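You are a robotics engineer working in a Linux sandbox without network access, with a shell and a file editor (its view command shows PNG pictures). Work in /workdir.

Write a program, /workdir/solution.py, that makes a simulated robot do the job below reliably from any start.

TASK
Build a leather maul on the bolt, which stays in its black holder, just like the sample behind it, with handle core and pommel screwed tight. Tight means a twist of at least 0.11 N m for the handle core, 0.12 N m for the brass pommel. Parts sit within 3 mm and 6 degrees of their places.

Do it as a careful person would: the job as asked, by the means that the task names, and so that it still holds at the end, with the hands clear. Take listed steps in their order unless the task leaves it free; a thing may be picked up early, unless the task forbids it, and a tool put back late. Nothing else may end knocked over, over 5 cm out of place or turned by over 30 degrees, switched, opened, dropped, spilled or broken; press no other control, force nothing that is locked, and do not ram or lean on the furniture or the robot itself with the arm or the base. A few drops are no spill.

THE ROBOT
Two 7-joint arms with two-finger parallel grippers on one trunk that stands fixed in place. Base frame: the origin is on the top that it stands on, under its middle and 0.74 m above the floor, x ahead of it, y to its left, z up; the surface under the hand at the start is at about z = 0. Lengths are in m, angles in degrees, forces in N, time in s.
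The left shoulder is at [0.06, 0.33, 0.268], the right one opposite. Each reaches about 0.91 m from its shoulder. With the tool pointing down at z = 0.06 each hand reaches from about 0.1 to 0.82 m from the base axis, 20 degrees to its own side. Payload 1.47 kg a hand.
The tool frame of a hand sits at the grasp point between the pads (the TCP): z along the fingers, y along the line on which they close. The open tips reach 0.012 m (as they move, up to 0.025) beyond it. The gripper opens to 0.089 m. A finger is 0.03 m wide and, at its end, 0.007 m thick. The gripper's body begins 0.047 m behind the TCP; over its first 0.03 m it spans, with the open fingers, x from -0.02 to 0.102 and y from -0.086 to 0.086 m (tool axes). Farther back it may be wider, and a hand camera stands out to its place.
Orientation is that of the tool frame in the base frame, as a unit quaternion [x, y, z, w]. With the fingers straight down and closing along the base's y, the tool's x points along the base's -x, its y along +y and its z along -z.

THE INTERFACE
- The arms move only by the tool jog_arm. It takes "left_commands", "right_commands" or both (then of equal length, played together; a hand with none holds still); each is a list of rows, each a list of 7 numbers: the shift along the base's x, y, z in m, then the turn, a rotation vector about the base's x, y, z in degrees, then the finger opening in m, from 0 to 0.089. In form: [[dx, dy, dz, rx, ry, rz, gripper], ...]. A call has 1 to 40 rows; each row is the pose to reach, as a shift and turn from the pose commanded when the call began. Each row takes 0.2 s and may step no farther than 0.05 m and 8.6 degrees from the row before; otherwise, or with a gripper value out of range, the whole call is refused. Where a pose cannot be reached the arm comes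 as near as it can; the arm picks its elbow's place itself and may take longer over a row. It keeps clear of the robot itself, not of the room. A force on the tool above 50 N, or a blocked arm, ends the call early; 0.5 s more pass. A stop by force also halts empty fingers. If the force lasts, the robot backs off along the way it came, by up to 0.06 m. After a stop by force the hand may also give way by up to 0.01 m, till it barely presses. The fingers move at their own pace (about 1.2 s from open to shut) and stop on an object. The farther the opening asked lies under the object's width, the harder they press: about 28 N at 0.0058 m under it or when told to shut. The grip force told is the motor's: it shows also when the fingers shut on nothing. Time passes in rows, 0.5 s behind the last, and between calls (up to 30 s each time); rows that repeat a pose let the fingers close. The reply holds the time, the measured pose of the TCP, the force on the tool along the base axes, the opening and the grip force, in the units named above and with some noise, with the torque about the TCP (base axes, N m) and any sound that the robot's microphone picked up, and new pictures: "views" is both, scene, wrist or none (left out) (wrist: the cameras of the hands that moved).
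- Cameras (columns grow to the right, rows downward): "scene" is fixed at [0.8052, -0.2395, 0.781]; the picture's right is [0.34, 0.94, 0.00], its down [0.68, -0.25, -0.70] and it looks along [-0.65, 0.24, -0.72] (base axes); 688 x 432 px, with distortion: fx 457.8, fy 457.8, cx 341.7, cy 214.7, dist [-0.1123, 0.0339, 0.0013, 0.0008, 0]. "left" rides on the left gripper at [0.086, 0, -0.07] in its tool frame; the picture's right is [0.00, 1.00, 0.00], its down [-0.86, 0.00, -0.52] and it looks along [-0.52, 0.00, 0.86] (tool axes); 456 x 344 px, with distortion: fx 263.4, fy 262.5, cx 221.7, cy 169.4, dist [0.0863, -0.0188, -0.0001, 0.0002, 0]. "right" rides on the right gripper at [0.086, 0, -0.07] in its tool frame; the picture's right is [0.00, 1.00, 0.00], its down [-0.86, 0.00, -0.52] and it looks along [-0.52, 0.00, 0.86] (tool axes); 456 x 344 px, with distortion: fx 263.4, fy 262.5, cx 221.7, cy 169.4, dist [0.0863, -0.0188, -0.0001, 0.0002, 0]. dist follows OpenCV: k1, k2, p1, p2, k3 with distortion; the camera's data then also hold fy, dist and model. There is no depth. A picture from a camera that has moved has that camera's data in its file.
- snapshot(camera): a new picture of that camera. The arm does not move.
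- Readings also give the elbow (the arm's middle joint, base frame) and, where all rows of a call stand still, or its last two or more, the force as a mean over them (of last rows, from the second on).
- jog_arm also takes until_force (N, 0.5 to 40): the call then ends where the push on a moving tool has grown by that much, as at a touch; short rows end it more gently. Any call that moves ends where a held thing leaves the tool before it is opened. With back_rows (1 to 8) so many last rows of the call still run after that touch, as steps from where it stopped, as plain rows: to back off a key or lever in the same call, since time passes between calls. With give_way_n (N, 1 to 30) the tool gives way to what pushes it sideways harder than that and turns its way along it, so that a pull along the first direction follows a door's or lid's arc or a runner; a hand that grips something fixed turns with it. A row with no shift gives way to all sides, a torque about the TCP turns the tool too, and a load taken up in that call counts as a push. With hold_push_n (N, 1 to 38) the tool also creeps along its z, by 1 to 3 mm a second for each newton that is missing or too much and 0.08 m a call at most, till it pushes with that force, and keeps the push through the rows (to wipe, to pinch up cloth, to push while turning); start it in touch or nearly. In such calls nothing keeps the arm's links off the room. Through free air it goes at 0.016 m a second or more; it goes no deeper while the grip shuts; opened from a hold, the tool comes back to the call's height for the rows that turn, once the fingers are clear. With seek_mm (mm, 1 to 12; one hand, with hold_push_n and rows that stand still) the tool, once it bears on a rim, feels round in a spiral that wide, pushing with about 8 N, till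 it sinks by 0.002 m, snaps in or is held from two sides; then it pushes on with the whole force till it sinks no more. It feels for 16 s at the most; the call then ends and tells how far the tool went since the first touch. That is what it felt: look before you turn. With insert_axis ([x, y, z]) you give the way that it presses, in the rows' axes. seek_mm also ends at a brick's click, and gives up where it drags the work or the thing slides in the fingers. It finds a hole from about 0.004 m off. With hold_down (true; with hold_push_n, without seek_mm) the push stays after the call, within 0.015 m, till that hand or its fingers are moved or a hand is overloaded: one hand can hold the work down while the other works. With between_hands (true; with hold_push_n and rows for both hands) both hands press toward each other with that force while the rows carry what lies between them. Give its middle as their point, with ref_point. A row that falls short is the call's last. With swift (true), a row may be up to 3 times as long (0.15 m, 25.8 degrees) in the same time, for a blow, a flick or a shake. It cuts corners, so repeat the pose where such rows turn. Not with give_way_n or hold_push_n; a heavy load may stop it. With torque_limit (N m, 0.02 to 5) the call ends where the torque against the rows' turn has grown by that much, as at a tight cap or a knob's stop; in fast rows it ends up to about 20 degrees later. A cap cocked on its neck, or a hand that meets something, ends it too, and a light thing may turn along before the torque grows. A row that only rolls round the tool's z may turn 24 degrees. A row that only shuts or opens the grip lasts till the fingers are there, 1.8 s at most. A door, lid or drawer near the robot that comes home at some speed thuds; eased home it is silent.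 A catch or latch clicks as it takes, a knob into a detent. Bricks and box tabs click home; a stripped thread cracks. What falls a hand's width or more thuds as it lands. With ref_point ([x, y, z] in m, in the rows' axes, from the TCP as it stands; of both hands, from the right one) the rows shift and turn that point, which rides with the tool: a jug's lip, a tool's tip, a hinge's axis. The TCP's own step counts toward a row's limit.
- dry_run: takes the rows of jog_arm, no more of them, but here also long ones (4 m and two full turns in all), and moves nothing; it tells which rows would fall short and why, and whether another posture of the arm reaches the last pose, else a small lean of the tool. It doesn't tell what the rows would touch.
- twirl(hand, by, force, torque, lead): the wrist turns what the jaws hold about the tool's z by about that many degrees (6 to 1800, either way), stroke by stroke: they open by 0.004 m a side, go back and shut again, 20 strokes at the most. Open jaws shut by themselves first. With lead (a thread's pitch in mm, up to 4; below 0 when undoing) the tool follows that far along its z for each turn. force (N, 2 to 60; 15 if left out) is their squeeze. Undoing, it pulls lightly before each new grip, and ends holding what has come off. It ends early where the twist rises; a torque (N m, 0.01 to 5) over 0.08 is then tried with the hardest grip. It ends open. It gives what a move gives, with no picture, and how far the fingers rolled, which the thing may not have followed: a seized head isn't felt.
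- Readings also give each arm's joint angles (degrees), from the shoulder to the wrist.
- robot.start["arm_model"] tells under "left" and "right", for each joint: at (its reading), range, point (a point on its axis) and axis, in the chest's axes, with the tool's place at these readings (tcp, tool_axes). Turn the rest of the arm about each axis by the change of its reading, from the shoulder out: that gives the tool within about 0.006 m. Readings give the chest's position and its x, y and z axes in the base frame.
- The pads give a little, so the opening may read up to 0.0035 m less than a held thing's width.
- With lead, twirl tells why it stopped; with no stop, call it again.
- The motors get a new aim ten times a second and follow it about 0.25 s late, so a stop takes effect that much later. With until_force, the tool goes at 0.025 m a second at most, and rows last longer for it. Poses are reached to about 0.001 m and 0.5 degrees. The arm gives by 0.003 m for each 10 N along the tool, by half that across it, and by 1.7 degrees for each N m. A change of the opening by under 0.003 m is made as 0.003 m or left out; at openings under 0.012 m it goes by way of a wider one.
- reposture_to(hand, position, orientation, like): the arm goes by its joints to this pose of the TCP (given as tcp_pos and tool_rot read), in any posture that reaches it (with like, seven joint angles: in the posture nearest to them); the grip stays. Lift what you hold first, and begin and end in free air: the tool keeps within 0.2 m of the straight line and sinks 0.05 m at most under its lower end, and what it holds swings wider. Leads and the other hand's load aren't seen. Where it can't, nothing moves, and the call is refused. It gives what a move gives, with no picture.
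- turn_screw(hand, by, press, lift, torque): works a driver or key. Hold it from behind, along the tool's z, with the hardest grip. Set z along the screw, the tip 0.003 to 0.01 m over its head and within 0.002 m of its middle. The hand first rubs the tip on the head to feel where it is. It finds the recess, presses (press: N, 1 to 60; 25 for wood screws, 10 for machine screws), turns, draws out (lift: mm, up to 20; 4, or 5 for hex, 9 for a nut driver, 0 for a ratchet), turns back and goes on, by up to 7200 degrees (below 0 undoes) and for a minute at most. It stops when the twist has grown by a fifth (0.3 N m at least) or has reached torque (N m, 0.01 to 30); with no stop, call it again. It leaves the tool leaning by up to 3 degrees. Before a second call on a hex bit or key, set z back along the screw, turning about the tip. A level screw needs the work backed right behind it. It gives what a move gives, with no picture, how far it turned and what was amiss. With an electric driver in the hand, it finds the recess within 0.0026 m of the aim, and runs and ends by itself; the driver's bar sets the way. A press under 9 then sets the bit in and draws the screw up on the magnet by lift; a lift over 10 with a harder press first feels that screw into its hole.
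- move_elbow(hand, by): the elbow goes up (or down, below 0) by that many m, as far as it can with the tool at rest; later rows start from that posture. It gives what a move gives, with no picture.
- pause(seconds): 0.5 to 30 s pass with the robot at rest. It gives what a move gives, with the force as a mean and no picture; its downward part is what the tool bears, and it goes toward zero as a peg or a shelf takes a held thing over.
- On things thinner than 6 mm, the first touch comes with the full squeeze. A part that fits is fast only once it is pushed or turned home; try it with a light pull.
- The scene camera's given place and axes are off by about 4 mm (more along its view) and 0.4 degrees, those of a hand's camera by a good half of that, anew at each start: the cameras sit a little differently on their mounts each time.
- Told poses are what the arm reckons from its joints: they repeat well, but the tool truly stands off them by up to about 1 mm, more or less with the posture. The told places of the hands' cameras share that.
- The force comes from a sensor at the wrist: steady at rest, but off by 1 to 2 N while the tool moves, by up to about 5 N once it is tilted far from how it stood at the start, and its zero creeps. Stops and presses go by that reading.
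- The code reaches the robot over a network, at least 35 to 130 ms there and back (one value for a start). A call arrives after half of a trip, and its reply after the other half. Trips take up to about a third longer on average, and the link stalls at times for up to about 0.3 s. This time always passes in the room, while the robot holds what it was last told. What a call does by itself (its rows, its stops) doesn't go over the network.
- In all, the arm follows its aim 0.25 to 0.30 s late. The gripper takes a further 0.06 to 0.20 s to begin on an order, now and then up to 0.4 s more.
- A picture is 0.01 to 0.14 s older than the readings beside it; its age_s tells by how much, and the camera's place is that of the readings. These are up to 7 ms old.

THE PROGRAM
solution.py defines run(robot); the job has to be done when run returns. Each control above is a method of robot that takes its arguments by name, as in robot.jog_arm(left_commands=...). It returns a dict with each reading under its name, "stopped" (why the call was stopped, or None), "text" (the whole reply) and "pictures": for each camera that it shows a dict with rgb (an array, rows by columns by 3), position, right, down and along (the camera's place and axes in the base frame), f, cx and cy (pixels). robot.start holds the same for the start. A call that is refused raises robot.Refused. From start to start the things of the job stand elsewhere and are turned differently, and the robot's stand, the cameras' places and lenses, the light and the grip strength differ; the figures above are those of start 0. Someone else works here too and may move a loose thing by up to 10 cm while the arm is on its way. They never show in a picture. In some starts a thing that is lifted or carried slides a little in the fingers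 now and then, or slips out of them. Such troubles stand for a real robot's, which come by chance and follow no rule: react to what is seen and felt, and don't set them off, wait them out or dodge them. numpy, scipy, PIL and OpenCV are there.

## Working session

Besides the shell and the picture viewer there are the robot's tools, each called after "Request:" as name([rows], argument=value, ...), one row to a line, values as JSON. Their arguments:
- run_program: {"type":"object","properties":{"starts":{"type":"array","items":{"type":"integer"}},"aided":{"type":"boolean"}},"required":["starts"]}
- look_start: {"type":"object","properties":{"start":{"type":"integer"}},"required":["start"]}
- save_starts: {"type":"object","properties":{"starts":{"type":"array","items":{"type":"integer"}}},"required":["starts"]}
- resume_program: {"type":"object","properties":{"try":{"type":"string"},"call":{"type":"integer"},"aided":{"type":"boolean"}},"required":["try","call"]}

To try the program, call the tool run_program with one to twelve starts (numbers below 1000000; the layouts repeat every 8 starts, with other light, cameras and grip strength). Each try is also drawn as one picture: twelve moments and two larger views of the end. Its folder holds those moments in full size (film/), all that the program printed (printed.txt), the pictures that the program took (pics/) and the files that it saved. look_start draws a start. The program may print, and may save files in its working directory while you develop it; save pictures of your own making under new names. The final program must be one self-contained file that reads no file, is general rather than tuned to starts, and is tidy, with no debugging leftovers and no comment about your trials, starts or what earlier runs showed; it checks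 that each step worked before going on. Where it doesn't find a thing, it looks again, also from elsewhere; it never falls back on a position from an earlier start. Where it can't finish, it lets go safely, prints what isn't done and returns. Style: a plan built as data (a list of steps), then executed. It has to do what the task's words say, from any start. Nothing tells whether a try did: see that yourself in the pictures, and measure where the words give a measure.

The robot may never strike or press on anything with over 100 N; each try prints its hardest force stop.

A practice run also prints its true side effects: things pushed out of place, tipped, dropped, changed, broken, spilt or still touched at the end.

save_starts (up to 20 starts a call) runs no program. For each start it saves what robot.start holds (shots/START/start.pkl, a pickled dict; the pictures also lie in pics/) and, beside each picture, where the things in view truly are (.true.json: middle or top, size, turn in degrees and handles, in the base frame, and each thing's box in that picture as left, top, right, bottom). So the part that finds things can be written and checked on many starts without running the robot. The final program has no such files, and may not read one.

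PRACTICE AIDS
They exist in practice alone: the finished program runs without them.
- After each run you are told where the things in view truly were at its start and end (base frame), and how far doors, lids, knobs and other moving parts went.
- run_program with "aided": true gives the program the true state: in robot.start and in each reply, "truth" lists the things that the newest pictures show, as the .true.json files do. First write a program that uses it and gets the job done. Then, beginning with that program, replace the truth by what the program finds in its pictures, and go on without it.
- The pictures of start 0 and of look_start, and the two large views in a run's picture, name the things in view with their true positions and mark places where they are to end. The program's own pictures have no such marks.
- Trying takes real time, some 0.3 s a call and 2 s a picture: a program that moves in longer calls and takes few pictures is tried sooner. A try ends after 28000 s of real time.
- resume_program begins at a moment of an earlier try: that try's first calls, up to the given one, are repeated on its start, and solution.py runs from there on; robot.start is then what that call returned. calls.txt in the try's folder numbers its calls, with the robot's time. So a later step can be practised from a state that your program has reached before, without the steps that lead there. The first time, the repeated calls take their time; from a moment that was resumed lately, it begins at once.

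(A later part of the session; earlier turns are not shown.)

```bash
cd /workdir && cat src/c_find.py src/d_rig.py
```

```text
def brass_things(view, area=BENCH):
    """Places (x, y) on the bench where the picture shows a patch of brass."""
    grid = bench_grid(0.008, 0.002, area)
    near = np.linalg.norm(grid - view.pos, axis=2) < 2.4 * view.pos[2]
    share = cv2.GaussianBlur((view.brass(grid) * near).astype(np.float32), None, 5.0)
    return grid[(share == maximum_filter(share, 21)) & (share > 0.35)][:, :2]


def tint_misfit(tint, material):
    usual, spread = TINTS[material]
    return np.linalg.norm((tint - usual) / spread)


def tint_on_bench(view, foot):
    """The tint of what lies at `foot`; None where the bench doesn't show round it."""
    top = view.colour(circles(foot, [0.0095, 0.0115, 0.0135], 0.010))
    colours, seen = view.sample(circles(foot, [0.036, 0.044, 0.052], 0.0))
    around = view.tint(colours[seen])
    around = around[np.hypot(around[:, 0], around[:, 2]) < 0.1]
    if top is None or len(around) < max(0.35 * seen.sum(), 12):
        return None
    return view.tint(top) - [0, np.median(around[:, 1]), 0]


@dataclass(eq=False)
class Sighting:
    view: View
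    name: str
    foot: np.ndarray
    score: float
    tint: np.ndarray


def bare(view, foot):
    """Whether the picture shows nothing but bench at the place."""
    colours, seen = view.sample(circles(foot, [0.002, 0.006, 0.011], 0.010))
    tint = view.tint(colours.mean(axis=1))
    return seen.all() and np.abs(tint[:, ::2]).max() < 0.035 and np.ptp(tint[:, 1]) < 0.2


def domed(view, foot):
    """Whether brass shows in the middle, as on the pommel, and not the core's steel rod."""
    return view.brass(circles(foot, [0.002, 0.004], 0.018)).mean() > 0.35


def identify(view, place, names, reaches=(3, 2, 1.5, 1.5)):
    """Which of the named parts lies at the place, if any."""
    tint = tint_on_bench(view, np.append(place, 0.0))
    best, fits = None, {}
    for name in names if tint is not None else ():
        shape = SHAPES[name]
        misfit = tint_misfit(tint, shape.material)
        if misfit > 4.5:
            continue
        if shape.profile not in fits:
            fits[shape.profile] = fit_shape([view], shape, [*place, 0.0], reaches=reaches)
        fit = fits[shape.profile]
        if not shape.bore and domed(view, fit.foot) != (name == POMMEL):
            continue
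        score = fit.score - 0.03 * misfit
        if fit.seen > 0.6 and fit.score > 0.45 and (best is None or score > best.score):
            best = Sighting(view, name, fit.foot, score, tint)
    return best


def sight_parts(view, area=BENCH):
    """All parts that the picture shows within the area."""
    found = [identify(view, place, (CORE, POMMEL, PLATE), (6, 4, 3, 2, 1.5))
             for place in brass_things(view, area)]
    for place, radius in round_things(view, area):
        names = [name for name, shape in SHAPES.items()
                 if shape.bore and abs(shape.profile[-1][0] - radius) < 0.0035]
        found.append(identify(view, place, names))
    kept = []
    for sighting in sorted(filter(None, found), key=lambda s: -s.score):
        if all(np.linalg.norm(sighting.foot - other.foot) > 0.025 for other in kept):
            kept.append(sighting)
    return kept


@dataclass(eq=False)
class Part:
    name: str
    foot: np.ndarray
    sightings: list = field(default_factory=list)
    spurned: list = field(default_factory=list)   # tilt and yaw of the grasps that did not work

    @property
    def shape(self):
        return SHAPES[self.name]

    @property
    def weight(self):
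        return sum(s.score for s in self.sightings if s.name == self.name)

    def add(self, sighting):
        self.sightings.append(sighting)
        self.foot = sighting.foot
        self.name = max(SHAPES, key=lambda name: sum(s.score for s in self.sightings if s.name == name))


def merge(sightings):
    """The parts that the sightings add up to."""
    parts = []
    for sighting in sorted(sightings, key=lambda s: -s.score):
        part = next((p for p in parts if np.linalg.norm(p.foot - sighting.foot) < 0.025), None)
        if part is None:
            part = Part(sighting.name, sighting.foot)
            parts.append(part)
        part.add(sighting)
        part.foot = np.median([s.foot for s in part.sightings], axis=0)
    return parts


def find_holder(views):
    """Where the pictures show the bolt's bright head in the middle of a black boss, or None."""
    area, step = ((0.10, 0.42), (-0.20, 0.20)), 0.002
    grid = bench_grid(SEAT, step, area)
    x, y = np.mgrid[-16:17, -16:17] * step
    head, boss = np.hypot(x, y) < 0.010, np.abs(np.hypot(x, y) - 0.024) < 0.007
    total = np.zeros(grid.shape[:2])
    for view in views:
        colours, seen = view.sample(grid)
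        dark = ((view.tint(colours)[..., 1] < -0.45) & seen).astype(np.float32)
        light = seen - dark
        total += cv2.filter2D(dark, -1, boss / boss.sum()) ** 4 * cv2.filter2D(light, -1, head / head.sum())
    total = cv2.GaussianBlur(total, None, 1.5)
    return grid.reshape(-1, 3)[np.argmax(total)] * [1, 1, 0] if total.max() > 0.3 else None


def bolt_outline(view, top):
    shank, outward = rod_outline(view, top, BOLT_RADIUS, -0.060, -0.006)
    rim = round_about(24)
    return np.vstack([shank, top + rim * BOLT_FLAT]), np.vstack([outward, rim])


def find_bolt(views, guess):
    """The middle of the bolt's top."""
    starts = [guess + [x, y, 0] for x in (-0.004, 0, 0.004) for y in (-0.004, 0, 0.004)]
    fits = [fit_outline(views, bolt_outline, [*start[:2], BOLT_TOP], (5, 3, 2)) for start in starts]
    return fit_outline(views, bolt_outline, max(fits, key=lambda f: f.score).foot, ways=np.eye(3))


def calibrate(marks):
    """The camera's mount that brings marks, each a list of (view, place seen), to agree."""
    seen = [(i, view, view.project(place)) for i, mark in enumerate(marks) for view, place in mark]
    first = np.array([np.mean([place for _, place in mark], axis=0) for mark in marks])
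    views = {id(view): view for _, view, _ in seen}.values()
    spread = np.repeat([0.002, np.radians(0.25)], 3)
    play = np.where(first[:, 2:] > 0.05, 0.003, [0.01, 0.01, 0.0003])

    def misfit(x):
        for view in views:
            view.remount(x[:6] * spread)
        places = first + x[6:].reshape(-1, 3) * play
        pixels = np.concatenate([view.project(places[i]) - pixel for i, view, pixel in seen]) / 0.5
        return np.concatenate([x, pixels / (1 + (pixels / 2) ** 2) ** 0.25])

    best = least_squares(misfit, np.zeros(6 + first.size), max_nfev=12).x
    misfit(best)
    return best[:6] * spread


def front_of(view, feet, radius, heights):
    """Points on the side of upright cylinders that faces the camera: (..., height, 3, 3)."""
    toward = unit((view.pos - feet) * [1, 1, 0])[..., None, None, :]
    aside = np.cross(UP, toward)
    angle = np.radians([-30.0, 0.0, 30.0])[:, None]
    return (feet[..., None, None, :] + np.asarray(heights)[:, None, None] * UP
            + radius * (np.cos(angle) * toward + np.sin(angle) * aside))


def find_maul(view, area, height):
    """The foot of a finished maul's grip, found by the brass below and above it; or None."""
    length = BANDS * BAND
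    brass = [-0.010, -0.0065, -0.003, length + 0.003, length + 0.006, length + 0.009]
    other = [-0.020, -0.017, 0.003, 0.007, length - 0.007, length - 0.003]
    feet = bench_grid(height, 0.003, area).reshape(-1, 3)
    share = view.brass(front_of(view, feet, 0.017, brass + other).reshape(-1, 36, 3))
    scores = (np.minimum(share[:, :9].mean(axis=1), share[:, 9:18].mean(axis=1))
              + share[:, :18].mean(axis=1) - share[:, 18:].mean(axis=1)) / 2
    return feet[scores > scores.max() - 0.05].mean(axis=0) if scores.max() > 0.6 else None


def grip_outline(view, foot):
    return rod_outline(view, foot, 0.016, 0.005, BANDS * BAND - 0.005)


def read_grip(view, foot):
    """The washers of a grip, from its foot up."""
    heights = (np.arange(BANDS)[:, None] + np.linspace(0.3, 0.7, 5)) * BAND
    colours, _ = view.sample(front_of(view, foot, 0.016, heights.ravel()))
    tints = view.tint(colours.reshape(BANDS, -1, 3).mean(axis=1))
    return [min(WASHERS, key=lambda name: np.linalg.norm((tint - EDGE_TINTS[WASHERS[name].material])
                                                         * [1, 0.4, 1])) for tint in tints]


# --------------------------------------------------------------------------------------------
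# Moving
# --------------------------------------------------------------------------------------------

class Mishap(Failed):
    """Something went wrong that a fresh look and another try may mend."""


class Rig:
    """The robot's readings and its basic moves."""

    def __init__(self, robot):
        self.robot = robot
        self.state = dict(robot.start)
        self.opening = dict.fromkeys(HANDS, FULL_OPENING)
        self.mount = {hand: np.zeros(6) for hand in HANDS}
        self.wood = dict.fromkeys(HANDS)
        self.aim = {hand: (self.pos(hand), self.axes(hand)) for hand in HANDS}

    def call(self, control, **arguments):
        try:
            reply = getattr(self.robot, control)(**arguments)
        except self.robot.Refused as refusal:
            raise Mishap(f"{control} was refused: {refusal}") from refusal
        self.state.update(reply)
        return reply["stopped"]

    def read(self, hand, name):
        return np.array(self.state[f"{hand}_{name}"], float)

    def pos(self, hand):
        return self.read(hand, "tcp_pos")

    def axes(self, hand):
        return Rotation.from_quat(self.read(hand, "tool_rot")).as_matrix()

    def joints(self, hand):
        return self.read(hand, "joint angles")

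    def gap(self, hand):
        return float(self.read(hand, "finger_gap"))

    def look(self, hand):
        self.call("snapshot", camera=hand)
        view = View(self.state["pictures"][hand], self.gap(hand), self.mount[hand], self.wood[hand])
        self.wood[hand] = view.wood
        return view

    def jog(self, hand, steps, **options):
        """Rows of a shift and a turn; tells why the call stopped early, or None."""
        rows = [[*map(float, step), float(self.opening[hand])] for step in steps]
        stopped = self.call("jog_arm", **{f"{hand}_commands": rows}, **options)
        (pos, axes), shift = self.aim[hand], np.array(rows[-1][:3])
        self.aim[hand] = (pos + shift, Rotation.from_rotvec(rows[-1][3:6], degrees=True).as_matrix() @ axes)
        if stopped and "row's line" in stopped:
            self.aim[hand] = (pos + unit(shift) * (unit(shift) @ (self.pos(hand) - pos)), axes)
        elif stopped or "hold_push_n" in options or np.linalg.norm(pos + shift - self.pos(hand)) > 0.004:
            self.aim[hand] = (self.pos(hand), self.axes(hand))
        return stopped

    def move(self, hand, pos, axes=None, pace=0.02, **options):
        """Go straight to a pose, by `pace` metres a row at most."""
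        turning = np.zeros(3)
        if axes is not None:
            turning = Rotation.from_matrix(axes @ self.aim[hand][1].T).as_rotvec(degrees=True)
        shift = pos - self.aim[hand][0]
        count = int(np.clip(np.ceil(max(np.linalg.norm(shift) / pace, np.linalg.norm(turning) / 5)), 1, 40))
        return self.jog(hand, np.linspace(0, np.append(shift, turning), count + 1)[1:], **options)

    def set_fingers(self, hand, opening):
        if abs(opening - self.opening[hand]) > 1e-6:
            self.opening[hand] = opening
            self.jog(hand, np.zeros((2, 6)))

    def twirl(self, hand, degrees, torque):
        """Turn what the fingers hold clockwise along its thread; tells how far, and if it is tight."""
        stopped = self.call("twirl", hand=hand, by=degrees, torque=torque, lead=np.sign(degrees) * PITCH * 1000)
        self.opening[hand] = round(self.gap(hand), 4)
        self.aim[hand] = (self.pos(hand), self.axes(hand))
        return abs(float(self.state["fingers rolled"])), stopped

    def follow(self, hand, path):
        """Go through the postures, in steps short enough to keep the arm on their line."""
        posture = self.joints(hand)
        for goal in path:
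            count = int(np.ceil(np.max(np.abs(goal - posture) / [40, 40, 40, 40, 40, 40, 100])))
            for joints in np.linspace(posture, goal, count + 1)[1:]:
                pos, axes = forward(hand, joints)
                stopped = self.call("reposture_to", hand=hand, position=pos[0].tolist(), like=joints.tolist(),
                                    orientation=Rotation.from_matrix(axes[0]).as_quat().tolist())
                self.aim[hand] = (self.pos(hand), self.axes(hand)) if stopped else (pos[0], axes[0])
                if stopped:
                    raise Mishap(f"the {hand} arm was stopped: {stopped}")
            posture = goal


# --------------------------------------------------------------------------------------------
# Choosing postures
# --------------------------------------------------------------------------------------------

YAWS = np.arange(-180.0, 180.0, 10.0)
SWINGS = np.array([0.0, -15.0, 15.0, -30.0, 30.0, -45.0, 45.0])
TILTS = (0, -10, 10, -20, 20, -30, 30, -40, 40, 50, 60)
SLANTS = np.vstack([0 * UP, 0.2 * round_about(6), 0.5 * round_about(8)])
LEAST_CLEARANCE, GOOD_CLEARANCE = 0.003, 0.010
TIP_HEIGHT = 0.002
CORE_HOLD = 0.085
PLAY, SQUEEZE = 0.012, 0.008


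def stand_pillars(place):
    x, y = place[:2]
    return [(x + dx, y + dy, 0.030, 0.008) for dx in (-0.018, 0.018) for dy in (-0.028, 0.028)] + [
        (x, y, 0.031, SEAT)]


def part_pillars(shape, foot):
    rod = [(*foot[:2], shape.rod[0], foot[2] + CORE_TOP)] if shape.rod else []
    return [(*foot[:2], shape.radius, foot[2] + shape.height)] + rod


def width_of(shape):
    return 2 * (shape.rod[0] if shape.rod else shape.radius)


def hold_offset(shape, tilt):
    """Where the foot of an upright part lies in the tool frame, held with that tilt."""
    tip, lean = tip_reach(width_of(shape)), np.radians(tilt)
    down = tool_axes(0.0, tilt).T @ -UP
    if shape.rod:
        return np.array([0.0, 0.0, tip - 0.014]) + CORE_HOLD * down
    if tilt == 0:
        return np.array([0.0, 0.0, tip + TIP_HEIGHT])
    corner = np.array([-0.015 * np.sign(tilt), 0.0, tip])
    depth = min(0.65 * shape.height, 0.008) - TIP_HEIGHT
    inward = (min(depth / np.tan(abs(lean)), 0.03 * np.cos(lean)) - depth * np.tan(abs(lean))) / 2
    return corner + TIP_HEIGHT * down + inward * np.sign(tilt) * np.cross([0.0, 1.0, 0.0], down)


@dataclass
class Hold:
    """A part in a hand: its foot and its upward axis in the tool frame."""
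    hand: str
    name: str
    tilt: float
    foot: np.ndarray
    up: np.ndarray
    seen: np.ndarray = None   # where the hand's camera saw the foot as the fingers closed

    @property
    def shape(self):
        return SHAPES[self.name]

    def spheres(self):
        shape = self.shape
        radius = shape.height / 2
        aside = np.cross(self.up, [0.0, 1.0, 0.0])
        rim = round_about(10) @ np.array([aside, np.cross(self.up, aside), self.up]) * (shape.radius - 0.6 * radius)
        spheres = [np.column_stack([self.foot + self.up * radius + rim, np.full(10, radius)])]
        if shape.rod:
            spheres.append(beads(self.foot + self.up * 0.02, self.foot + self.up * 0.12, 0.008, 0.012))
        return np.vstack(spheres)


@dataclass
class Reach:
    """A hand's way to a place: its pose there, and its postures there, just above and high up."""
    hand: str
    tilt: float
    yaw: float
    pos: np.ndarray
    postures: np.ndarray
    clearance: float
    cost: float

    @property
    def axes(self):
        return tool_axes(self.yaw, float(self.tilt))

    def back(self, height):
        """The step back along the fingers that rises by that much."""
        return self.axes[:, 2] * height / self.axes[2, 2]


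def best_reach(space, now, place, offset, tilt, lifts, tool_spheres, yaws=YAWS, enough=0.02):
    """The best way to bring the tool's point `offset` down to `place` from above, or None."""
    yaw, swing, flipped = (a.ravel() for a in np.meshgrid(yaws, SWINGS, [False, True]))
    axes = tool_axes(yaw, np.full(len(yaw), float(tilt)))
    pos = place - axes @ offset
    low = axes[:, None, :, 2] * lifts[0] / axes[:, None, 2:, 2]
    rise = (UP + SLANTS) * (lifts[1] - lifts[0])
    shifts = np.hstack([0 * low, low / 2, low, low + rise / 2, low + rise])
    postures = inverse(space.hand, pos[:, None] + shifts, axes[:, None], swing[:, None], flipped[:, None])
    usable = in_range(postures) & (np.abs(postures - postures[:, 2:3]).max(axis=2) < 35)
    effort = np.abs(postures[:, 2] - now) @ [0.2, 0.3, 0.2, 0.1, 0.1, 0.1, 0.08] + np.abs(swing)
    choices = np.flatnonzero(usable[:, :3].all(axis=1))
    choices = choices[np.argsort(effort[choices])]

    def cost_of(i, clearance):
        return effort[i] + 300 * max(0.0, 1 - clearance / enough) ** 2

    best = None
    for i in choices:
        limit = np.inf if best is None else best.cost
        if effort[i] > limit:
            break
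        below = space.clearance(postures[i, :3], tool_spheres, bench=False).min()
        if below < LEAST_CLEARANCE or cost_of(i, below) > limit:
            continue
        above = np.zeros(shifts.shape[1])
        above[usable[i]] = space.clearance(postures[i, usable[i]], tool_spheres, bench=False)
        above = np.minimum(above[3:].reshape(2, -1).min(axis=0), min(below, enough))
        way = np.argmax(above > above.max() - 0.0005)
        if above[way] >= LEAST_CLEARANCE and cost_of(i, above[way]) < limit:
            best = Reach(space.hand, tilt, yaw[i], pos[i], postures[i, [0, 2, 3 + len(SLANTS) + way]],
                         above[way], cost_of(i, above[way]))
    return best
```

```bash
cd /workdir && cat src/e_job.py
```

```text
# --------------------------------------------------------------------------------------------
# The job
# --------------------------------------------------------------------------------------------

LOOKOUTS = ((0.44, 0.20, 0.27), (0.28, 0.17, 0.24), (0.20, -0.20, 0.26))   # y to the hand's own side
UNSEEN_BENCH = [(0.23, 0.0, 0.5, 0.14)]
UNSEEN_SAMPLE = [(0.03, y, 0.065, 0.27) for y in (-0.135, 0.135)]
BEHIND_HOLDER = ((-0.08, 0.20), (-0.30, 0.30))
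FREE_BENCH = ((0.15, 0.405), (-0.22, 0.225))
HOVER = 0.045
TRIES = 8


class Job:
    """What is known of the bench and of the maul so far, and the steps that work on them."""

    def __init__(self, robot):
        self.rig = Rig(robot)
        self.rng = np.random.default_rng(0)
        self.parts, self.built, self.washers = [], [], []
        self.bolt, self.sample, self.hold = {}, None, None
        self.surveyed = False

    # What stands in the way

    def stack_top(self):
        return SEAT + sum(SHAPES[name].height for name in self.built)

    def rod_top(self):
        return CORE_FOOT + CORE_TOP if CORE in self.built else BOLT_TOP

    def pillars(self, but=()):
        pillars = [] if self.surveyed else list(UNSEEN_BENCH)
        if self.sample is None:
            pillars += UNSEEN_SAMPLE
        else:
            x, y = self.sample[:2]
            pillars += stand_pillars(self.sample) + [(x, y, 0.030, 0.07), (x, y, 0.024, 0.11), (x, y, 0.018, 0.25)]
            pillars += [(x + 0.040, y + along, 0.007, 0.032) for along in np.linspace(-0.045, 0.045, 10)]
        if self.bolt:
            foot = np.mean(list(self.bolt.values()), axis=0) * [1, 1, 0] + SEAT * UP
            pillars += stand_pillars(foot) + [(*foot[:2], 0.007, self.rod_top())]
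            for name in self.built:
                pillars.append(part_pillars(SHAPES[name], foot)[0])
                foot = foot + SHAPES[name].height * UP
        return pillars + [pillar for part in self.parts if part not in but
                          for pillar in part_pillars(part.shape, part.foot)]

    def hidden(self, view, foot):
        """Whether something tall stands between the camera and the foot."""
        tall = np.array([p for p in self.pillars() + TRUNK_PILLARS
                         if p[3] > 0.022 and np.hypot(*(p[:2] - foot[:2])) > 0.01 and p not in UNSEEN_BENCH])
        line = np.linspace(foot + 0.01 * UP, view.pos, 60)
        return pillar_gaps(line, np.full(len(line), 0.002), tall).min() < 0

    # Going about

    def tool_spheres(self, hand):
        spheres = hand_spheres(self.rig.gap(hand))
        return np.vstack([spheres, self.hold.spheres()]) if self.hold and self.hold.hand == hand else spheres

    def go(self, hand, goal):
        space = Space(hand, self.rig.joints(other_hand(hand)), self.pillars())
        path = find_path(space, self.rig.joints(hand), goal, self.tool_spheres(hand), self.rng)
        if path is None:
            raise Mishap(f"no free way was found for the {hand} arm")
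        self.rig.follow(hand, path)

    def parked(self, hand):
        return np.linalg.norm(self.rig.pos(hand) - forward(hand, PARKED)[0][0]) < 0.01

    def travel(self, hand, goal):
        """Take the hand to the posture, with the other arm out of the way."""
        if not self.parked(other_hand(hand)):
            self.go(other_hand(hand), PARKED)
        self.go(hand, goal)

    def reach(self, hand, place, offset, tilt, lifts, tool_spheres, but=(), roll=None, **options):
        space, now = Space(hand, PARKED, self.pillars(but)), self.rig.joints(hand)
        now[6] = now[6] if roll is None else roll
        return best_reach(space, now, np.asarray(place, float), offset, tilt, lifts, tool_spheres, **options)

    def look_from(self, hand, place, yaw=0.0, tilt=0.0):
        """A picture with the tool at the place, or None if it can't go there."""
        reach = self.reach(hand, place, np.zeros(3), tilt, (0.0, 0.0), self.tool_spheres(hand),
                           yaws=[yaw], enough=0.03)
        if reach is None:
            return None
        self.travel(hand, reach.postures[0])
        return self.rig.look(hand)

    # Finding things

    def survey(self):
        sightings = [sighting for hand in HANDS for sighting in self.survey_with(hand)]
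        self.parts = [part for part in merge(sightings) if part.weight > 0.55]
        self.surveyed = True

    def survey_with(self, hand):
        side = np.array([1.0, -MIRROR[hand][1], 1.0])
        views = [view for place in LOOKOUTS if (view := self.look_from(hand, place * side))]
        if self.sample is None:
            self.read_sample(hand, views)
        holder = find_holder(views)
        if holder is None:
            raise Mishap("the holder was not seen")
        close = [view for yaw in (80.0, 0.0, -80.0)
                 if (view := self.look_from(hand, holder + [0.02, 0.0, 0.20], yaw))]
        sightings = [s for view in views + close for s in sight_parts(view) if not self.hidden(view, s.foot)]
        rings = [[s for s in part.sightings if s.name == part.name] for part in merge(sightings)
                 if part.shape.bore]
        marks = [[(s.view, s.foot) for s in seen] for seen in rings if len(seen) > 1]
        self.rig.mount[hand] = calibrate(marks)
        top = find_bolt(close, holder).foot
        tips = [(view, fit_outline([view], bolt_outline, top).foot) for view in close]
        marks = [[(s.view, fit_shape([s.view], SHAPES[s.name], s.foot, reaches=(4, 2, 1.5)).foot) for s in seen]
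                 for seen in rings if len(seen) > 1]
        self.rig.mount[hand] = calibrate(marks + [tips])
        bolt = find_bolt(close, holder)
        if bolt.score < 0.45:
            raise Mishap("the bolt was not seen")
        self.bolt[hand] = bolt.foot
        for s in sightings:
            s.view.remount(self.rig.mount[hand])
            s.foot = fit_shape([s.view], SHAPES[s.name], s.foot, reaches=(4, 2, 1.5)).foot
        return sightings

    def read_sample(self, hand, earlier):
        for y in (0.13, -0.13, 0.0, 0.22, -0.22):
            view = self.look_from(hand, (0.24, y, 0.27), tilt=-25.0)
            foot = view and find_maul(view, BEHIND_HOLDER, SAMPLE_GRIP_FOOT)
            if foot is not None:
                self.sample = fit_outline([view, *earlier], grip_outline, foot, (5, 3, 2, 1.5)).foot
                self.washers = read_grip(view, foot)
                return
        raise Mishap("the sample was not seen")

    def refresh(self, view, around, span=0.13):
        """Bring what is known of the parts near a place up to date with a picture."""
        area = [(max(middle - span, low), min(middle + span, high)) for middle, (low, high) in zip(around, BENCH)]
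        seen = [s for s in sight_parts(view, area) if not self.hidden(view, s.foot)]
        for part in list(self.parts):
            match = next((s for s in seen if np.linalg.norm(s.foot - part.foot) < 0.008), None)
            if match:
                seen.remove(match)
                part.add(match)
            elif not self.hidden(view, part.foot) and bare(view, part.foot):
                self.parts.remove(part)
        for sighting in seen:
            if sighting.score > 0.5:
                self.parts = [part for part in self.parts if np.linalg.norm(part.foot - sighting.foot) > 0.025]
                self.parts.insert(0, Part(sighting.name, sighting.foot, [sighting]))

    def choose(self, name):
        """A part of that name; the bench is searched again if none is known."""
        places = [(hand, np.array(place) * [1.0, -MIRROR[hand][1], 1.0]) for hand in HANDS for place in LOOKOUTS]
        while not any(part.name == name for part in self.parts):
            if not places:
                raise Failed(f"no {name} was found")
            view = self.look_from(*places.pop(0))
            if view:
                self.refresh(view, (0.2, 0.0), 0.5)
        return [part for part in self.parts if part.name == name]

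    # Taking parts

    def best_grasp(self, parts, without=()):
        """The cost of the best grasp, its part and the way to it: upright if there is room for that."""
        options = []
        for tilt in TILTS:
            for part in parts:
                shape = part.shape
                lifts = (0.03, 0.085) if shape.rod else (0.04, 0.135)
                yaws = [yaw for yaw in YAWS if all(t != tilt or abs(wrap(yaw - y)) > 15 for t, y in part.spurned)]
                for hand in HANDS:
                    reach = self.reach(hand, part.foot, hold_offset(shape, tilt), tilt, lifts,
                                       hand_spheres(width_of(shape) + PLAY), but=(part, *without), yaws=yaws)
                    if reach:
                        options.append((reach.cost + (30 if tilt else 0) + 0.5 * abs(tilt), part, reach))
            if any(reach.clearance >= GOOD_CLEARANCE for _, _, reach in options):
                break
        return min(options, key=lambda option: option[0], default=(np.inf, None, None))

    def plan_grasp(self, parts):
        """One of the parts and the way to it, or a neighbour that is better put aside first."""
        cost, part, reach = self.best_grasp(parts)
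        if reach is None or reach.clearance < GOOD_CLEARANCE:
            for neighbour in self.parts:
                near = [p for p in parts if np.linalg.norm(p.foot - neighbour.foot) < neighbour.shape.height + 0.06]
                if near and neighbour not in parts and self.best_grasp(near, [neighbour])[0] < cost - 50:
                    other = self.best_grasp([neighbour])
                    if other[0] < cost:
                        return other[1:]
        if reach is None:
            raise Failed(f"the {parts[0].name} is out of reach")
        return part, reach

    def take(self, part, reach):
        rig, hand, name, planned = self.rig, reach.hand, part.name, part.foot
        opening = width_of(part.shape) + PLAY
        rig.set_fingers(hand, opening)
        self.travel(hand, reach.postures[2])
        self.refresh(rig.look(hand), planned)
        space = Space(hand, PARKED, self.pillars(but=[part]))
        if (part not in self.parts or part.name != name or np.linalg.norm(part.foot - planned) > 0.004
                or space.clearance(reach.postures, hand_spheres(opening), bench=False).min()
                < min(reach.clearance, GOOD_CLEARANCE) - 0.003):
            raise Mishap(f"the {name}, or something near it, is not where it was")
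        part.spurned.append((reach.tilt, reach.yaw))
        rig.follow(hand, reach.postures[1:2])
        try:
            self.close_on(part, reach)
        finally:
            rig.move(hand, forward(hand, reach.postures[1])[0][0], pace=0.012)
            rig.follow(hand, reach.postures[2:])

    def close_on(self, part, reach):
        rig, hand, shape = self.rig, reach.hand, part.shape
        fit = fit_shape([rig.look(hand)], shape, part.foot, reaches=(6, 4, 2, 1.5))
        if fit.score < 0.35 or np.linalg.norm(fit.foot - part.foot) > 0.005:
            self.parts.remove(part)
            raise Mishap(f"the {part.name} is no longer where it was")
        part.foot = fit.foot
        pos = fit.foot - reach.axes @ hold_offset(shape, reach.tilt)
        if rig.move(hand, pos + reach.back(0.024), reach.axes, until_force=6) or rig.move(
                hand, pos, reach.axes, pace=0.003, until_force=6):
            raise Mishap(f"the fingers met something beside the {part.name}")
        if np.linalg.norm(rig.pos(hand) - pos) > 0.002:
            raise Mishap(f"the hand fell short of the {part.name}")
        rig.set_fingers(hand, width_of(shape) - SQUEEZE)
        if not self.between_fingers(hand, shape):
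            rig.set_fingers(hand, width_of(shape) + PLAY)
            raise Mishap(f"the fingers did not close on the {part.name}")
        self.parts.remove(part)
        axes = rig.axes(hand)
        foot = axes.T @ (fit.foot - rig.pos(hand)) * [1, 0, 1]
        self.hold = Hold(hand, part.name, reach.tilt, foot, unit(axes.T @ UP * [1, 0, 1]))
        self.hold.seen = self.see_held(rig.look(hand))

    def between_fingers(self, hand, shape):
        return -0.0055 < self.rig.gap(hand) - width_of(shape) < 0.0015

    def see_held(self, view):
        """Where the picture shows the held part's foot, in the tool frame."""
        pos, axes = self.rig.pos(self.hold.hand), self.rig.axes(self.hold.hand)
        fit = fit_shape([view], self.hold.shape, pos + axes @ self.hold.foot, reaches=(12, 8, 5, 3, 2, 1.5))
        return axes.T @ (fit.foot - pos)

    def check_hold(self):
        """Notice a part that has slipped out of the fingers, and look for it below the hand."""
        hold = self.hold
        if hold and not self.between_fingers(hold.hand, hold.shape):
            self.let_go()
            self.refresh(self.rig.look(hold.hand), self.rig.pos(hold.hand), 0.2)
            raise Mishap(f"the {hold.name} has slipped out of the fingers")

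    def let_go(self):
        hold, self.hold = self.hold, None
        self.rig.set_fingers(hold.hand, width_of(hold.shape) + PLAY)

    def set_down(self):
        """Put the held part on a free spot of the bench."""
        rig, hold = self.rig, self.hold
        spots = bench_grid(0.0, 0.01, FREE_BENCH).reshape(-1, 3)
        pillars = np.array(self.pillars() + TRUNK_PILLARS)
        room = pillar_gaps(spots, np.full(len(spots), hold.shape.radius), pillars)
        room = np.minimum((room - 0.05 * (pillars[:, 3] > 0.05)).min(axis=1), 0.06)
        merit = room - 0.05 * np.linalg.norm(spots - rig.pos(hold.hand), axis=1)
        for spot in spots[np.argsort(-merit)[:200:10]]:
            reach = self.reach(hold.hand, spot, hold.foot, hold.tilt, (0.04, 0.135),
                               hand_spheres(width_of(hold.shape) + PLAY))
            if reach and reach.clearance >= 2 * LEAST_CLEARANCE:
                break
        else:
            raise Failed(f"there is no room to put the {hold.name} down")
        self.travel(hold.hand, reach.postures[2])
        rig.follow(hold.hand, reach.postures[1:2])
        if not rig.move(hold.hand, reach.pos + reach.back(0.015), reach.axes, until_force=5):
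            rig.move(hold.hand, reach.pos - reach.back(0.001), pace=0.0015, until_force=3)
        self.let_go()
        self.parts.insert(0, Part(hold.name, spot))
        rig.move(hold.hand, reach.pos + reach.back(0.04))
        rig.follow(hold.hand, reach.postures[2:])

    def fetch(self, name):
        """End with the named part held upright, straight below the hand."""
        self.check_hold()
        for _ in range(TRIES):
            if self.hold and (self.hold.name != name or self.hold.tilt or self.hold.seen is None):
                self.set_down()
            if self.hold:
                return
            self.take(*self.plan_grasp(self.choose(name)))
            self.check_hold()
        raise Failed(f"the {name} could not be taken upright")

    # Building

    def over_rod(self, name, roll=None):
        """Bring the named part above the rod; tells the tool's place for a foot at z = 0."""
        self.fetch(name)
        rig, hold = self.rig, self.hold
        place = self.bolt[hold.hand] * [1, 1, 0] + (self.rod_top() + HOVER) * UP
        reach = self.reach(hold.hand, place, hold.foot, 0, (0.0, 0.0), self.tool_spheres(hold.hand), roll=roll)
        if reach is None:
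            raise Failed("the bolt is out of reach")
        self.travel(hold.hand, reach.postures[0])
        self.check_hold()
        if np.linalg.norm(self.see_held(rig.look(hold.hand)) - hold.seen) > 0.001:
            hold.seen = None
            raise Mishap(f"the {name} has slid in the fingers")
        base = reach.pos - place[2] * UP
        rig.move(hold.hand, base + (self.rod_top() + 0.012) * UP, reach.axes)
        return base[2]

    def lower(self, hand, height, pace, force):
        """Go straight down, to the height or to a touch; tells how far above the height that is."""
        self.rig.move(hand, self.rig.aim[hand][0] * [1, 1, 0] + height * UP, pace=pace, until_force=force)
        self.check_hold()
        return self.rig.pos(hand)[2] - height

    def withdraw(self, hand):
        reach = self.hold.foot[2] if self.hold else tip_reach(self.rig.gap(hand))
        self.rig.move(hand, self.rig.aim[hand][0] * [1, 1, 0] + (self.rod_top() + reach + HOVER) * UP)

    def enter(self, hand, height):
        """Go down to the height, feeling for the hole if the held part meets the rod's end."""
        for _ in range(2):
            if self.lower(hand, height, 0.0015, 4) < 0.0015:
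                return
            self.rig.jog(hand, np.zeros((3, 6)), hold_push_n=8, seek_mm=4)
            if self.rig.pos(hand)[2] < height + 0.0015:
                return
        self.hold.seen = None
        raise Mishap(f"the {self.hold.name} did not go over the rod")

    def thread(self, name):
        """Slide a part down the rod: onto the stack, or as far as the palm allows."""
        level = self.over_rod(name)
        hand, shape = self.hold.hand, self.hold.shape
        shoulder = CORE_FOOT + SHAPES[CORE].rod[1] if CORE in self.built else BOLT_TOP
        lowest = max(level + self.stack_top() - 0.001, self.rod_top() - PALM_DEPTH + 0.005)
        try:
            self.enter(hand, max(level + shoulder - 0.006, lowest + 0.002))
            if self.lower(hand, lowest, 0.004, 8) > 0.004:
                self.rig.jog(hand, np.zeros((10, 6)), hold_push_n=15)
                if self.rig.pos(hand)[2] > lowest + 0.004:
                    self.hold.seen = None
                    raise Mishap(f"the {name} did not go down to its place")
            self.let_go()
            self.built.append(name)
        finally:
            self.withdraw(hand)

    def screw(self, name, entry, torques):
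        """Set a part on the thread, `entry` deep, and turn it till it is tight."""
        rig = self.rig
        self.fetch(name)
        hand = self.hold.hand
        level = self.over_rod(name, roll=-110 * MIRROR[hand][1])
        try:
            self.lower(hand, level + self.rod_top() - 0.008, 0.001, 4)
            rig.look(hand)
            rig.jog(hand, np.outer(np.arange(1, 11), [0, 0, 0, 0, 0, -20]), hold_push_n=5, torque_limit=0.1)
            rig.look(hand)
            self.hold = None
            for _ in range(6):
                turned, stopped = rig.twirl(hand, 480, torques[0])
                if stopped:
                    break
            rig.twirl(hand, 60, torques[1])
            rig.look(hand)
            self.built.append(name)
        finally:
            self.withdraw(hand)

    def inspect(self):
        """Look at the finished maul from the side."""
        for hand in sorted(HANDS, key=self.parked):
            x, y, _ = self.bolt[hand]
            view = self.look_from(hand, (x + 0.20, y, 0.27), tilt=-25.0)
            foot = view and find_maul(view, ((x - 0.01, x + 0.01), (y - 0.01, y + 0.01)), GRIP_FOOT)
            if foot is not None and read_grip(view, np.array([x, y, GRIP_FOOT])) == self.washers:
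                return
        raise Failed("the maul does not look like the sample")


def attempt(job, action, *arguments):
    for remaining in reversed(range(TRIES)):
        try:
            return action(job, *arguments)
        except Mishap as mishap:
            print(f"{mishap}; trying again")
            if not remaining:
                raise


def run(robot):
    job = Job(robot)
    attempt(job, Job.survey)
    steps = ([(Job.thread, name) for name in HEAD] + [(Job.screw, CORE, 0.004, (0.13, 0.16))]
             + [(Job.thread, name) for name in job.washers] + [(Job.screw, POMMEL, 0.003, (0.18, 0.2)), (Job.inspect,)])
    try:
        for step in steps:
            attempt(job, *step)
    except Failed as failure:
        print(failure)
```

```bash
cd /workdir && cat src/z_dev.py build.sh exp.sh sumry.py; cat t_p.py fake.py dev.py; ls runs tmp
```

```text
# ---- development wrapper (not part of the final program)
import pickle as _pk, time as _time, traceback as _tb, builtins as _bi
np.set_printoptions(precision=1, suppress=True, linewidth=200)
_f = open("dbg.txt", "w")
def dbg(*a): _f.write(" ".join(map(str, a)) + "\n"); _f.flush()
def print(*a): dbg("##", *a); _bi.print(*a)
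_N = [0]; _T0 = _time.time(); _views = []
_call = Rig.call
def _logged(self, control, **k):
    _N[0] += 1
    try: r = _call(self, control, **k)
    except Exception as e:
        dbg(_N[0], control, "EXC", e); raise
    if control == "snapshot": dbg(_N[0], "snap", k["camera"]); return r
    h = k.get("hand") or ("left" if "left_commands" in k else "right")
    ex = {a: b for a, b in k.items() if a not in ("hand", "position", "orientation", "like") and not a.endswith("commands")}
    if "like" in k: ex["dq"] = int(np.abs(self.joints(h) - k["like"]).max())
    if h + "_commands" in k: c = k[h + "_commands"]; ex["n"] = len(c); ex["d"] = (np.array(c[-1]) * [1e3, 1e3, 1e3, 1, 1, 1, 1e3]).round(1).tolist()
    dbg(_N[0], "%.1f" % self.state["time_s"], control[:5], h[0], self.pos(h) * 1000, self.joints(h).round().astype(int), "F", self.read(h, "wrist_force"), "T", self.read(h, "ft_torque") * 100, "g %.1f" % (self.gap(h) * 1000), str(ex).replace("'", ""), r or "")
    extra = [l for l in self.state["text"].split("\n") if not l.startswith(("left_", "right_", "time_s", "chest")) and l.strip()]
    if extra and (r or control not in ("reposture_to",) and (len(ex) > 3 or control != "jog_arm") or any(not l.startswith(("left joints allow", "right joints allow")) for l in extra)): dbg("     >", " | ".join(extra)[:500])
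    return r
Rig.call = _logged
_ERR = []
def _track(name):
    f = getattr(Rig, name)
    def g(self, hand, *a, **k):
        r = f(self, hand, *a, **k)
        _ERR.append((name, hand, _N[0], self.pos(hand) - self.aim[hand][0], Rotation.from_matrix(self.axes(hand) @ self.aim[hand][1].T).as_rotvec(degrees=True), r, dict(k)))
        return r
    setattr(Rig, name, g)
_track("jog"); _track("follow")
_look = Rig.look
def _look2(self, hand):
    v = _look(self, hand); v.n = _N[0]
    j = _JOB[0]
    _views.append(dict(n=_N[0], hand=hand, pic=self.state["pictures"][hand], gap=self.gap(hand), mount=self.mount[hand], wood=v.wood, pos=self.pos(hand), axes=self.axes(hand),
                       hold=None if j.hold is None else dict(vars(j.hold)), built=list(j.built), bolt=dict(j.bolt), parts=[(p.name, p.foot) for p in j.parts], by=_tb.extract_stack()[-2].name))
    return v
Rig.look = _look2
_JOB = [None]; _STATES = {}
def _state(j):
    return dict(parts=[(p.name, p.foot.tolist(), p.weight) for p in j.parts], built=list(j.built), washers=j.washers, bolt={h: b.tolist() for h, b in j.bolt.items()},
                sample=None if j.sample is None else j.sample.tolist(), mount={h: m.tolist() for h, m in j.rig.mount.items()}, wood={h: None if m is None else m.tolist() for h, m in j.rig.wood.items()},
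                opening=dict(j.rig.opening), hold=None if j.hold is None else {k: (v.tolist() if isinstance(v, np.ndarray) else v) for k, v in vars(j.hold).items()})
_init = Job.__init__
def _init2(self, robot):
    _init(self, robot); _JOB[0] = self
Job.__init__ = _init2
def _wrap(name):
    f = getattr(Job, name)
    def g(self, *a, **k):
        if name in ("thread", "screw", "inspect"):
            _STATES[_N[0]] = _state(self)
            dbg("=====", name, *a, "after call", _N[0], "real %.0f" % (_time.time() - _T0))
        r = f(self, *a, **k)
        if name == "plan_grasp": dbg("  grasp", r[0].name, r[0].foot[:2] * 1000, r[1].hand, "tilt", r[1].tilt, "clear %.0f" % (r[1].clearance * 1000), r[1].postures[0].round().astype(int))
        if name == "see_held": dbg("  held", (r - self.hold.foot) * 1000)
        if name == "lower": dbg("  above %.1f" % (r * 1000))
        if name == "survey":
            dbg("  bolt", {h: b * 1000 for h, b in self.bolt.items()}, "sample", self.sample * 1000, [w[:3] for w in self.washers])
            dbg("  parts", "; ".join("%s %d %d w%.1f" % (p.name, *p.foot[:2] * 1000, p.weight) for p in self.parts))
        return r
    setattr(Job, name, g)
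for _n in ("thread", "screw", "inspect", "plan_grasp", "survey", "see_held", "lower"):
    if hasattr(Job, _n): _wrap(_n)
def _restore(robot, S):
    j = Job(robot); A = np.array
    j.parts = [Part(n, A(f), [Sighting(None, n, A(f), w, None)]) for n, f, w in S["parts"]]
    j.built, j.washers, j.bolt, j.sample, j.surveyed = S["built"], S["washers"], {h: A(b) for h, b in S["bolt"].items()}, A(S["sample"]), True
    j.rig.mount = {h: A(m) for h, m in S["mount"].items()}; j.rig.wood = {h: A(m) for h, m in S["wood"].items()}; j.rig.opening = S["opening"]
    if S["hold"]: j.hold = Hold(**{k: (A(v) if isinstance(v, list) else v) for k, v in S["hold"].items()})
    return j
_run = run
def run(robot):
    try:
        if "_experiment" in globals(): _experiment(robot)
        else: _run(robot)
    except Exception:
        dbg(_tb.format_exc()); _bi.print(_tb.format_exc()[-600:])
    finally:
        if _JOB[0]: _STATES[_N[0]] = _state(_JOB[0])
        _pk.dump(_ERR, open("err.pkl", "wb")); _pk.dump(_views, open("views.pkl", "wb")); _pk.dump(_STATES, open("states.pkl", "wb"))
        dbg("end real %.0f" % (_time.time() - _T0))
#!/bin/bash
# build.sh final | dev [extra files]
cd /workdir
if [ "$1" = final ]; then cat src/[a-e]_*.py > solution.py; else shift; cat src/[a-e]_*.py src/z_dev.py "$@" > solution.py; fi
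python3 -m py_compile solution.py && wc -l solution.py
#!/bin/bash
# exp.sh RUN CALL file : dev build that resumes with the job's state of that call
cd /workdir
python3 - "$1" "$2" > tmp/state.py <<'P'
import pickle,sys
S=pickle.load(open(f'runs/{sys.argv[1]}/states.pkl','rb')); k=int(sys.argv[2])
if k not in S: print(sorted(S),file=sys.stderr); k=min(c for c in S if c>=k)
print('_S=',repr(S[k]).replace('np.float64','').replace('np.int64','')); print('_N[0]=',sys.argv[2])
P
./build.sh dev tmp/state.py $3
import sys,re
for run in sys.argv[1:]:
    print('#',run)
    out=[]
    for l in open(f'runs/{run}/dbg.txt'):
        l=l.rstrip()
        if l.startswith('====='): m=re.match(r'===== (\w+) (.*?) ?after call (\d+)',l); out.append('\n%s@%s:'%(m.group(2)[:7] or m.group(1),m.group(3)))
        elif l.startswith('  grasp'): m=re.search(r'\[(.*?)\] (\w)\w+ tilt (\S+) clear (\d+)',l); out.append('G(%s)%s t%s c%s'%(','.join('%.0f'%float(x) for x in m.group(1).split()),m.group(2),m.group(3),m.group(4)))
        elif l.startswith('  held'): v=re.findall(r'-?[\d.]+',l); out.append('h%s,%s'%(v[0],v[1]))
        elif l.startswith('  above'): out.append('a'+l.split()[1])
        elif l.startswith('##'): out.append('<<'+l[3:].replace('; trying again','')[-45:]+'>>')
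        elif 'seek_mm:' in l: out.append('SEEK')
        elif 'hold_push_n: 15' in l: out.append('PUSH')
        elif 'fingers rolled' in l: out.append('tw'+re.search(r'rolled: (\S+)',l).group(1)+('!' if 'stopped' in l else ''))
    print(' '.join(out))
exec(open('fake.py').read())
for s in map(int,sys.argv[1:]):
    V,P=pickle.load(open(f'tmp/Q{s}.pkl','rb'))
    F=Fake(s); j=Job(F); j.rig.look=lambda h:1; t0=time.time()
    H=find_holder([v for h,t,v in V])
    for h in HANDS:
        r=[j.look_from(h,np.array(p)*[1,-MIRROR[h][1],1]) for p in LOOKOUTS]
        if h=='right': r.append(j.look_from(h,(0.24,.13,.27),tilt=-25.)); j.sample=np.array([H[0]-.22,.13,.123])
        r+=[j.look_from(h,H+[.02,0,.2],y) for y in (80.,0.,-80.)]
        j.bolt[h]=H+UP*.1185
        if not all(r): print('look fail',h,r)
    print(s,'survey moves',F.n,'%.1f'%(time.time()-t0))
    P=[p for p in P if p.weight>0.45 and p.foot[0]>-0.05]
    for p in P:
        p.spurned=[]
        if p.name==POMMEL and p.foot[1]<0: p.name=CORE
    j.parts=P; j.surveyed=True; out=[]
    for name in [*HEAD,CORE]+[k+' washer' for k in 'black tan brown brown red tan red brown brown tan black'.split()]+[POMMEL]:
        t0=time.time(); n0=F.n
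        try:
          for k in range(5):
            t0=time.time(); n0=F.n
            part,r=j.plan_grasp(j.choose(name)); t1=time.time()
            j.rig.set_fingers(r.hand,width_of(part.shape)+PLAY); j.travel(r.hand,r.postures[2])
            j.parts.remove(part); j.hold=Hold(r.hand,part.name,r.tilt,hold_offset(part.shape,r.tilt),tool_axes(0.,float(r.tilt)).T@UP); j.rig.set_fingers(r.hand,width_of(part.shape))
            out.append('%s(%d,%d):%s t%d c%d %.0fs;'%(part.name[:7],*part.foot[:2]*1000,r.hand[0],r.tilt,r.clearance*1000,t1-t0))
            if r.tilt or part.name!=name: j.set_down()
            else: break
          rr=j.reach(r.hand,j.bolt[r.hand]*[1,1,0]+(j.rod_top()+HOVER)*UP,j.hold.foot,0,(0.,0.),j.tool_spheres(r.hand)); j.travel(r.hand,rr.postures[0]); j.hold=None
        except Failed as e: out.append('FAIL %s %s;'%(name,e)); j.hold=None
        j.built.append(name)
    print(' '.join(out))
# kinematics-only stand-in to test planning offline
exec(open('dev.py').read()); exec(open('src/d_rig.py').read()); exec(open('src/e_job.py').read())
class Fake:
    class Refused(Exception): pass
    def __init__(s,start):
        s.start=pickle.load(open(f'shots/{start}/start.pkl','rb')); s.st=dict(s.start); s.n=0
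    def setq(s,h,q):
        p,R=forward(h,np.array(q)); s.st.update({h+'_joint angles':list(q),h+'_tcp_pos':p[0],h+'_tool_rot':Rotation.from_matrix(R[0]).as_quat(),'stopped':None}); return s.st
    def reposture_to(s,hand,position,orientation,like): s.n+=1; return s.setq(hand,like)
    def jog_arm(s,**k):
        h='left' if 'left_commands' in k else 'right'; s.st[h+'_finger_gap']=k[h+'_commands'][-1][-1]; return s.st
import pickle,glob,json,time,sys
for f in ('a_kin','b_vis','c_find'): exec(open(f'src/{f}.py').read())
np.set_printoptions(precision=3,suppress=True,linewidth=170)
RUN={s:(f'runs/006_start{s}' if s!=5 else 'runs/005_start5') for s in range(8)}
def views(s):
    return [(h,t,View(o['pictures'][h],.089,np.zeros(6))) for h,t,o in pickle.load(open(RUN[s]+'/log.pkl','rb')) if h!='scene']
def truth(s):
    T={}
    for k in (s%8,s%8+8):
      for c in ('scene','left','right'):
        for t in json.load(open(f'shots/{k}/pics/000_{c}.true.json'))['things']: T[tuple(t['centre'][:2])]=t
    return T
def show(v,sc=2): return cv2.resize(v.rgb.astype(np.uint8)[:,:,::-1],None,fx=sc,fy=sc,interpolation=cv2.INTER_CUBIC)
def dots(im,v,P,sc=2,col=(0,0,255)):
    for p in (v.project(np.atleast_2d(P))+.5)*sc-.5: cv2.circle(im,(int(p[0]*8),int(p[1]*8)),4,col,-1,cv2.LINE_AA,3)
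runs:
002_start1
003_start0
004_start0
005_start5
006_start0
006_start1
006_start2
006_start3
006_start4
006_start6
006_start7
007_start0
008_start0
009_start0
010_start0
011_start0
012_start0
013_start0
014_start0
014_start1
014_start2
014_start3

tmp:
P0.pkl
P1.pkl
P2.pkl
P3.pkl
P4.pkl
P5.pkl
P6.pkl
P7.pkl
Q0.pkl
Q1.pkl
Q2.pkl
Q3.pkl
Q4.pkl
Q5.pkl
Q6.pkl
Q7.pkl
a.png
c1.py
c2.py
c3.png
c3.py
c4.py
c5.py
det.pkl
e1.py
e2.py
f1.txt
f2.txt
ims.pkl
m.png
m0.png
m1.png
p1.txt
p2.txt
state.py
z.png
```

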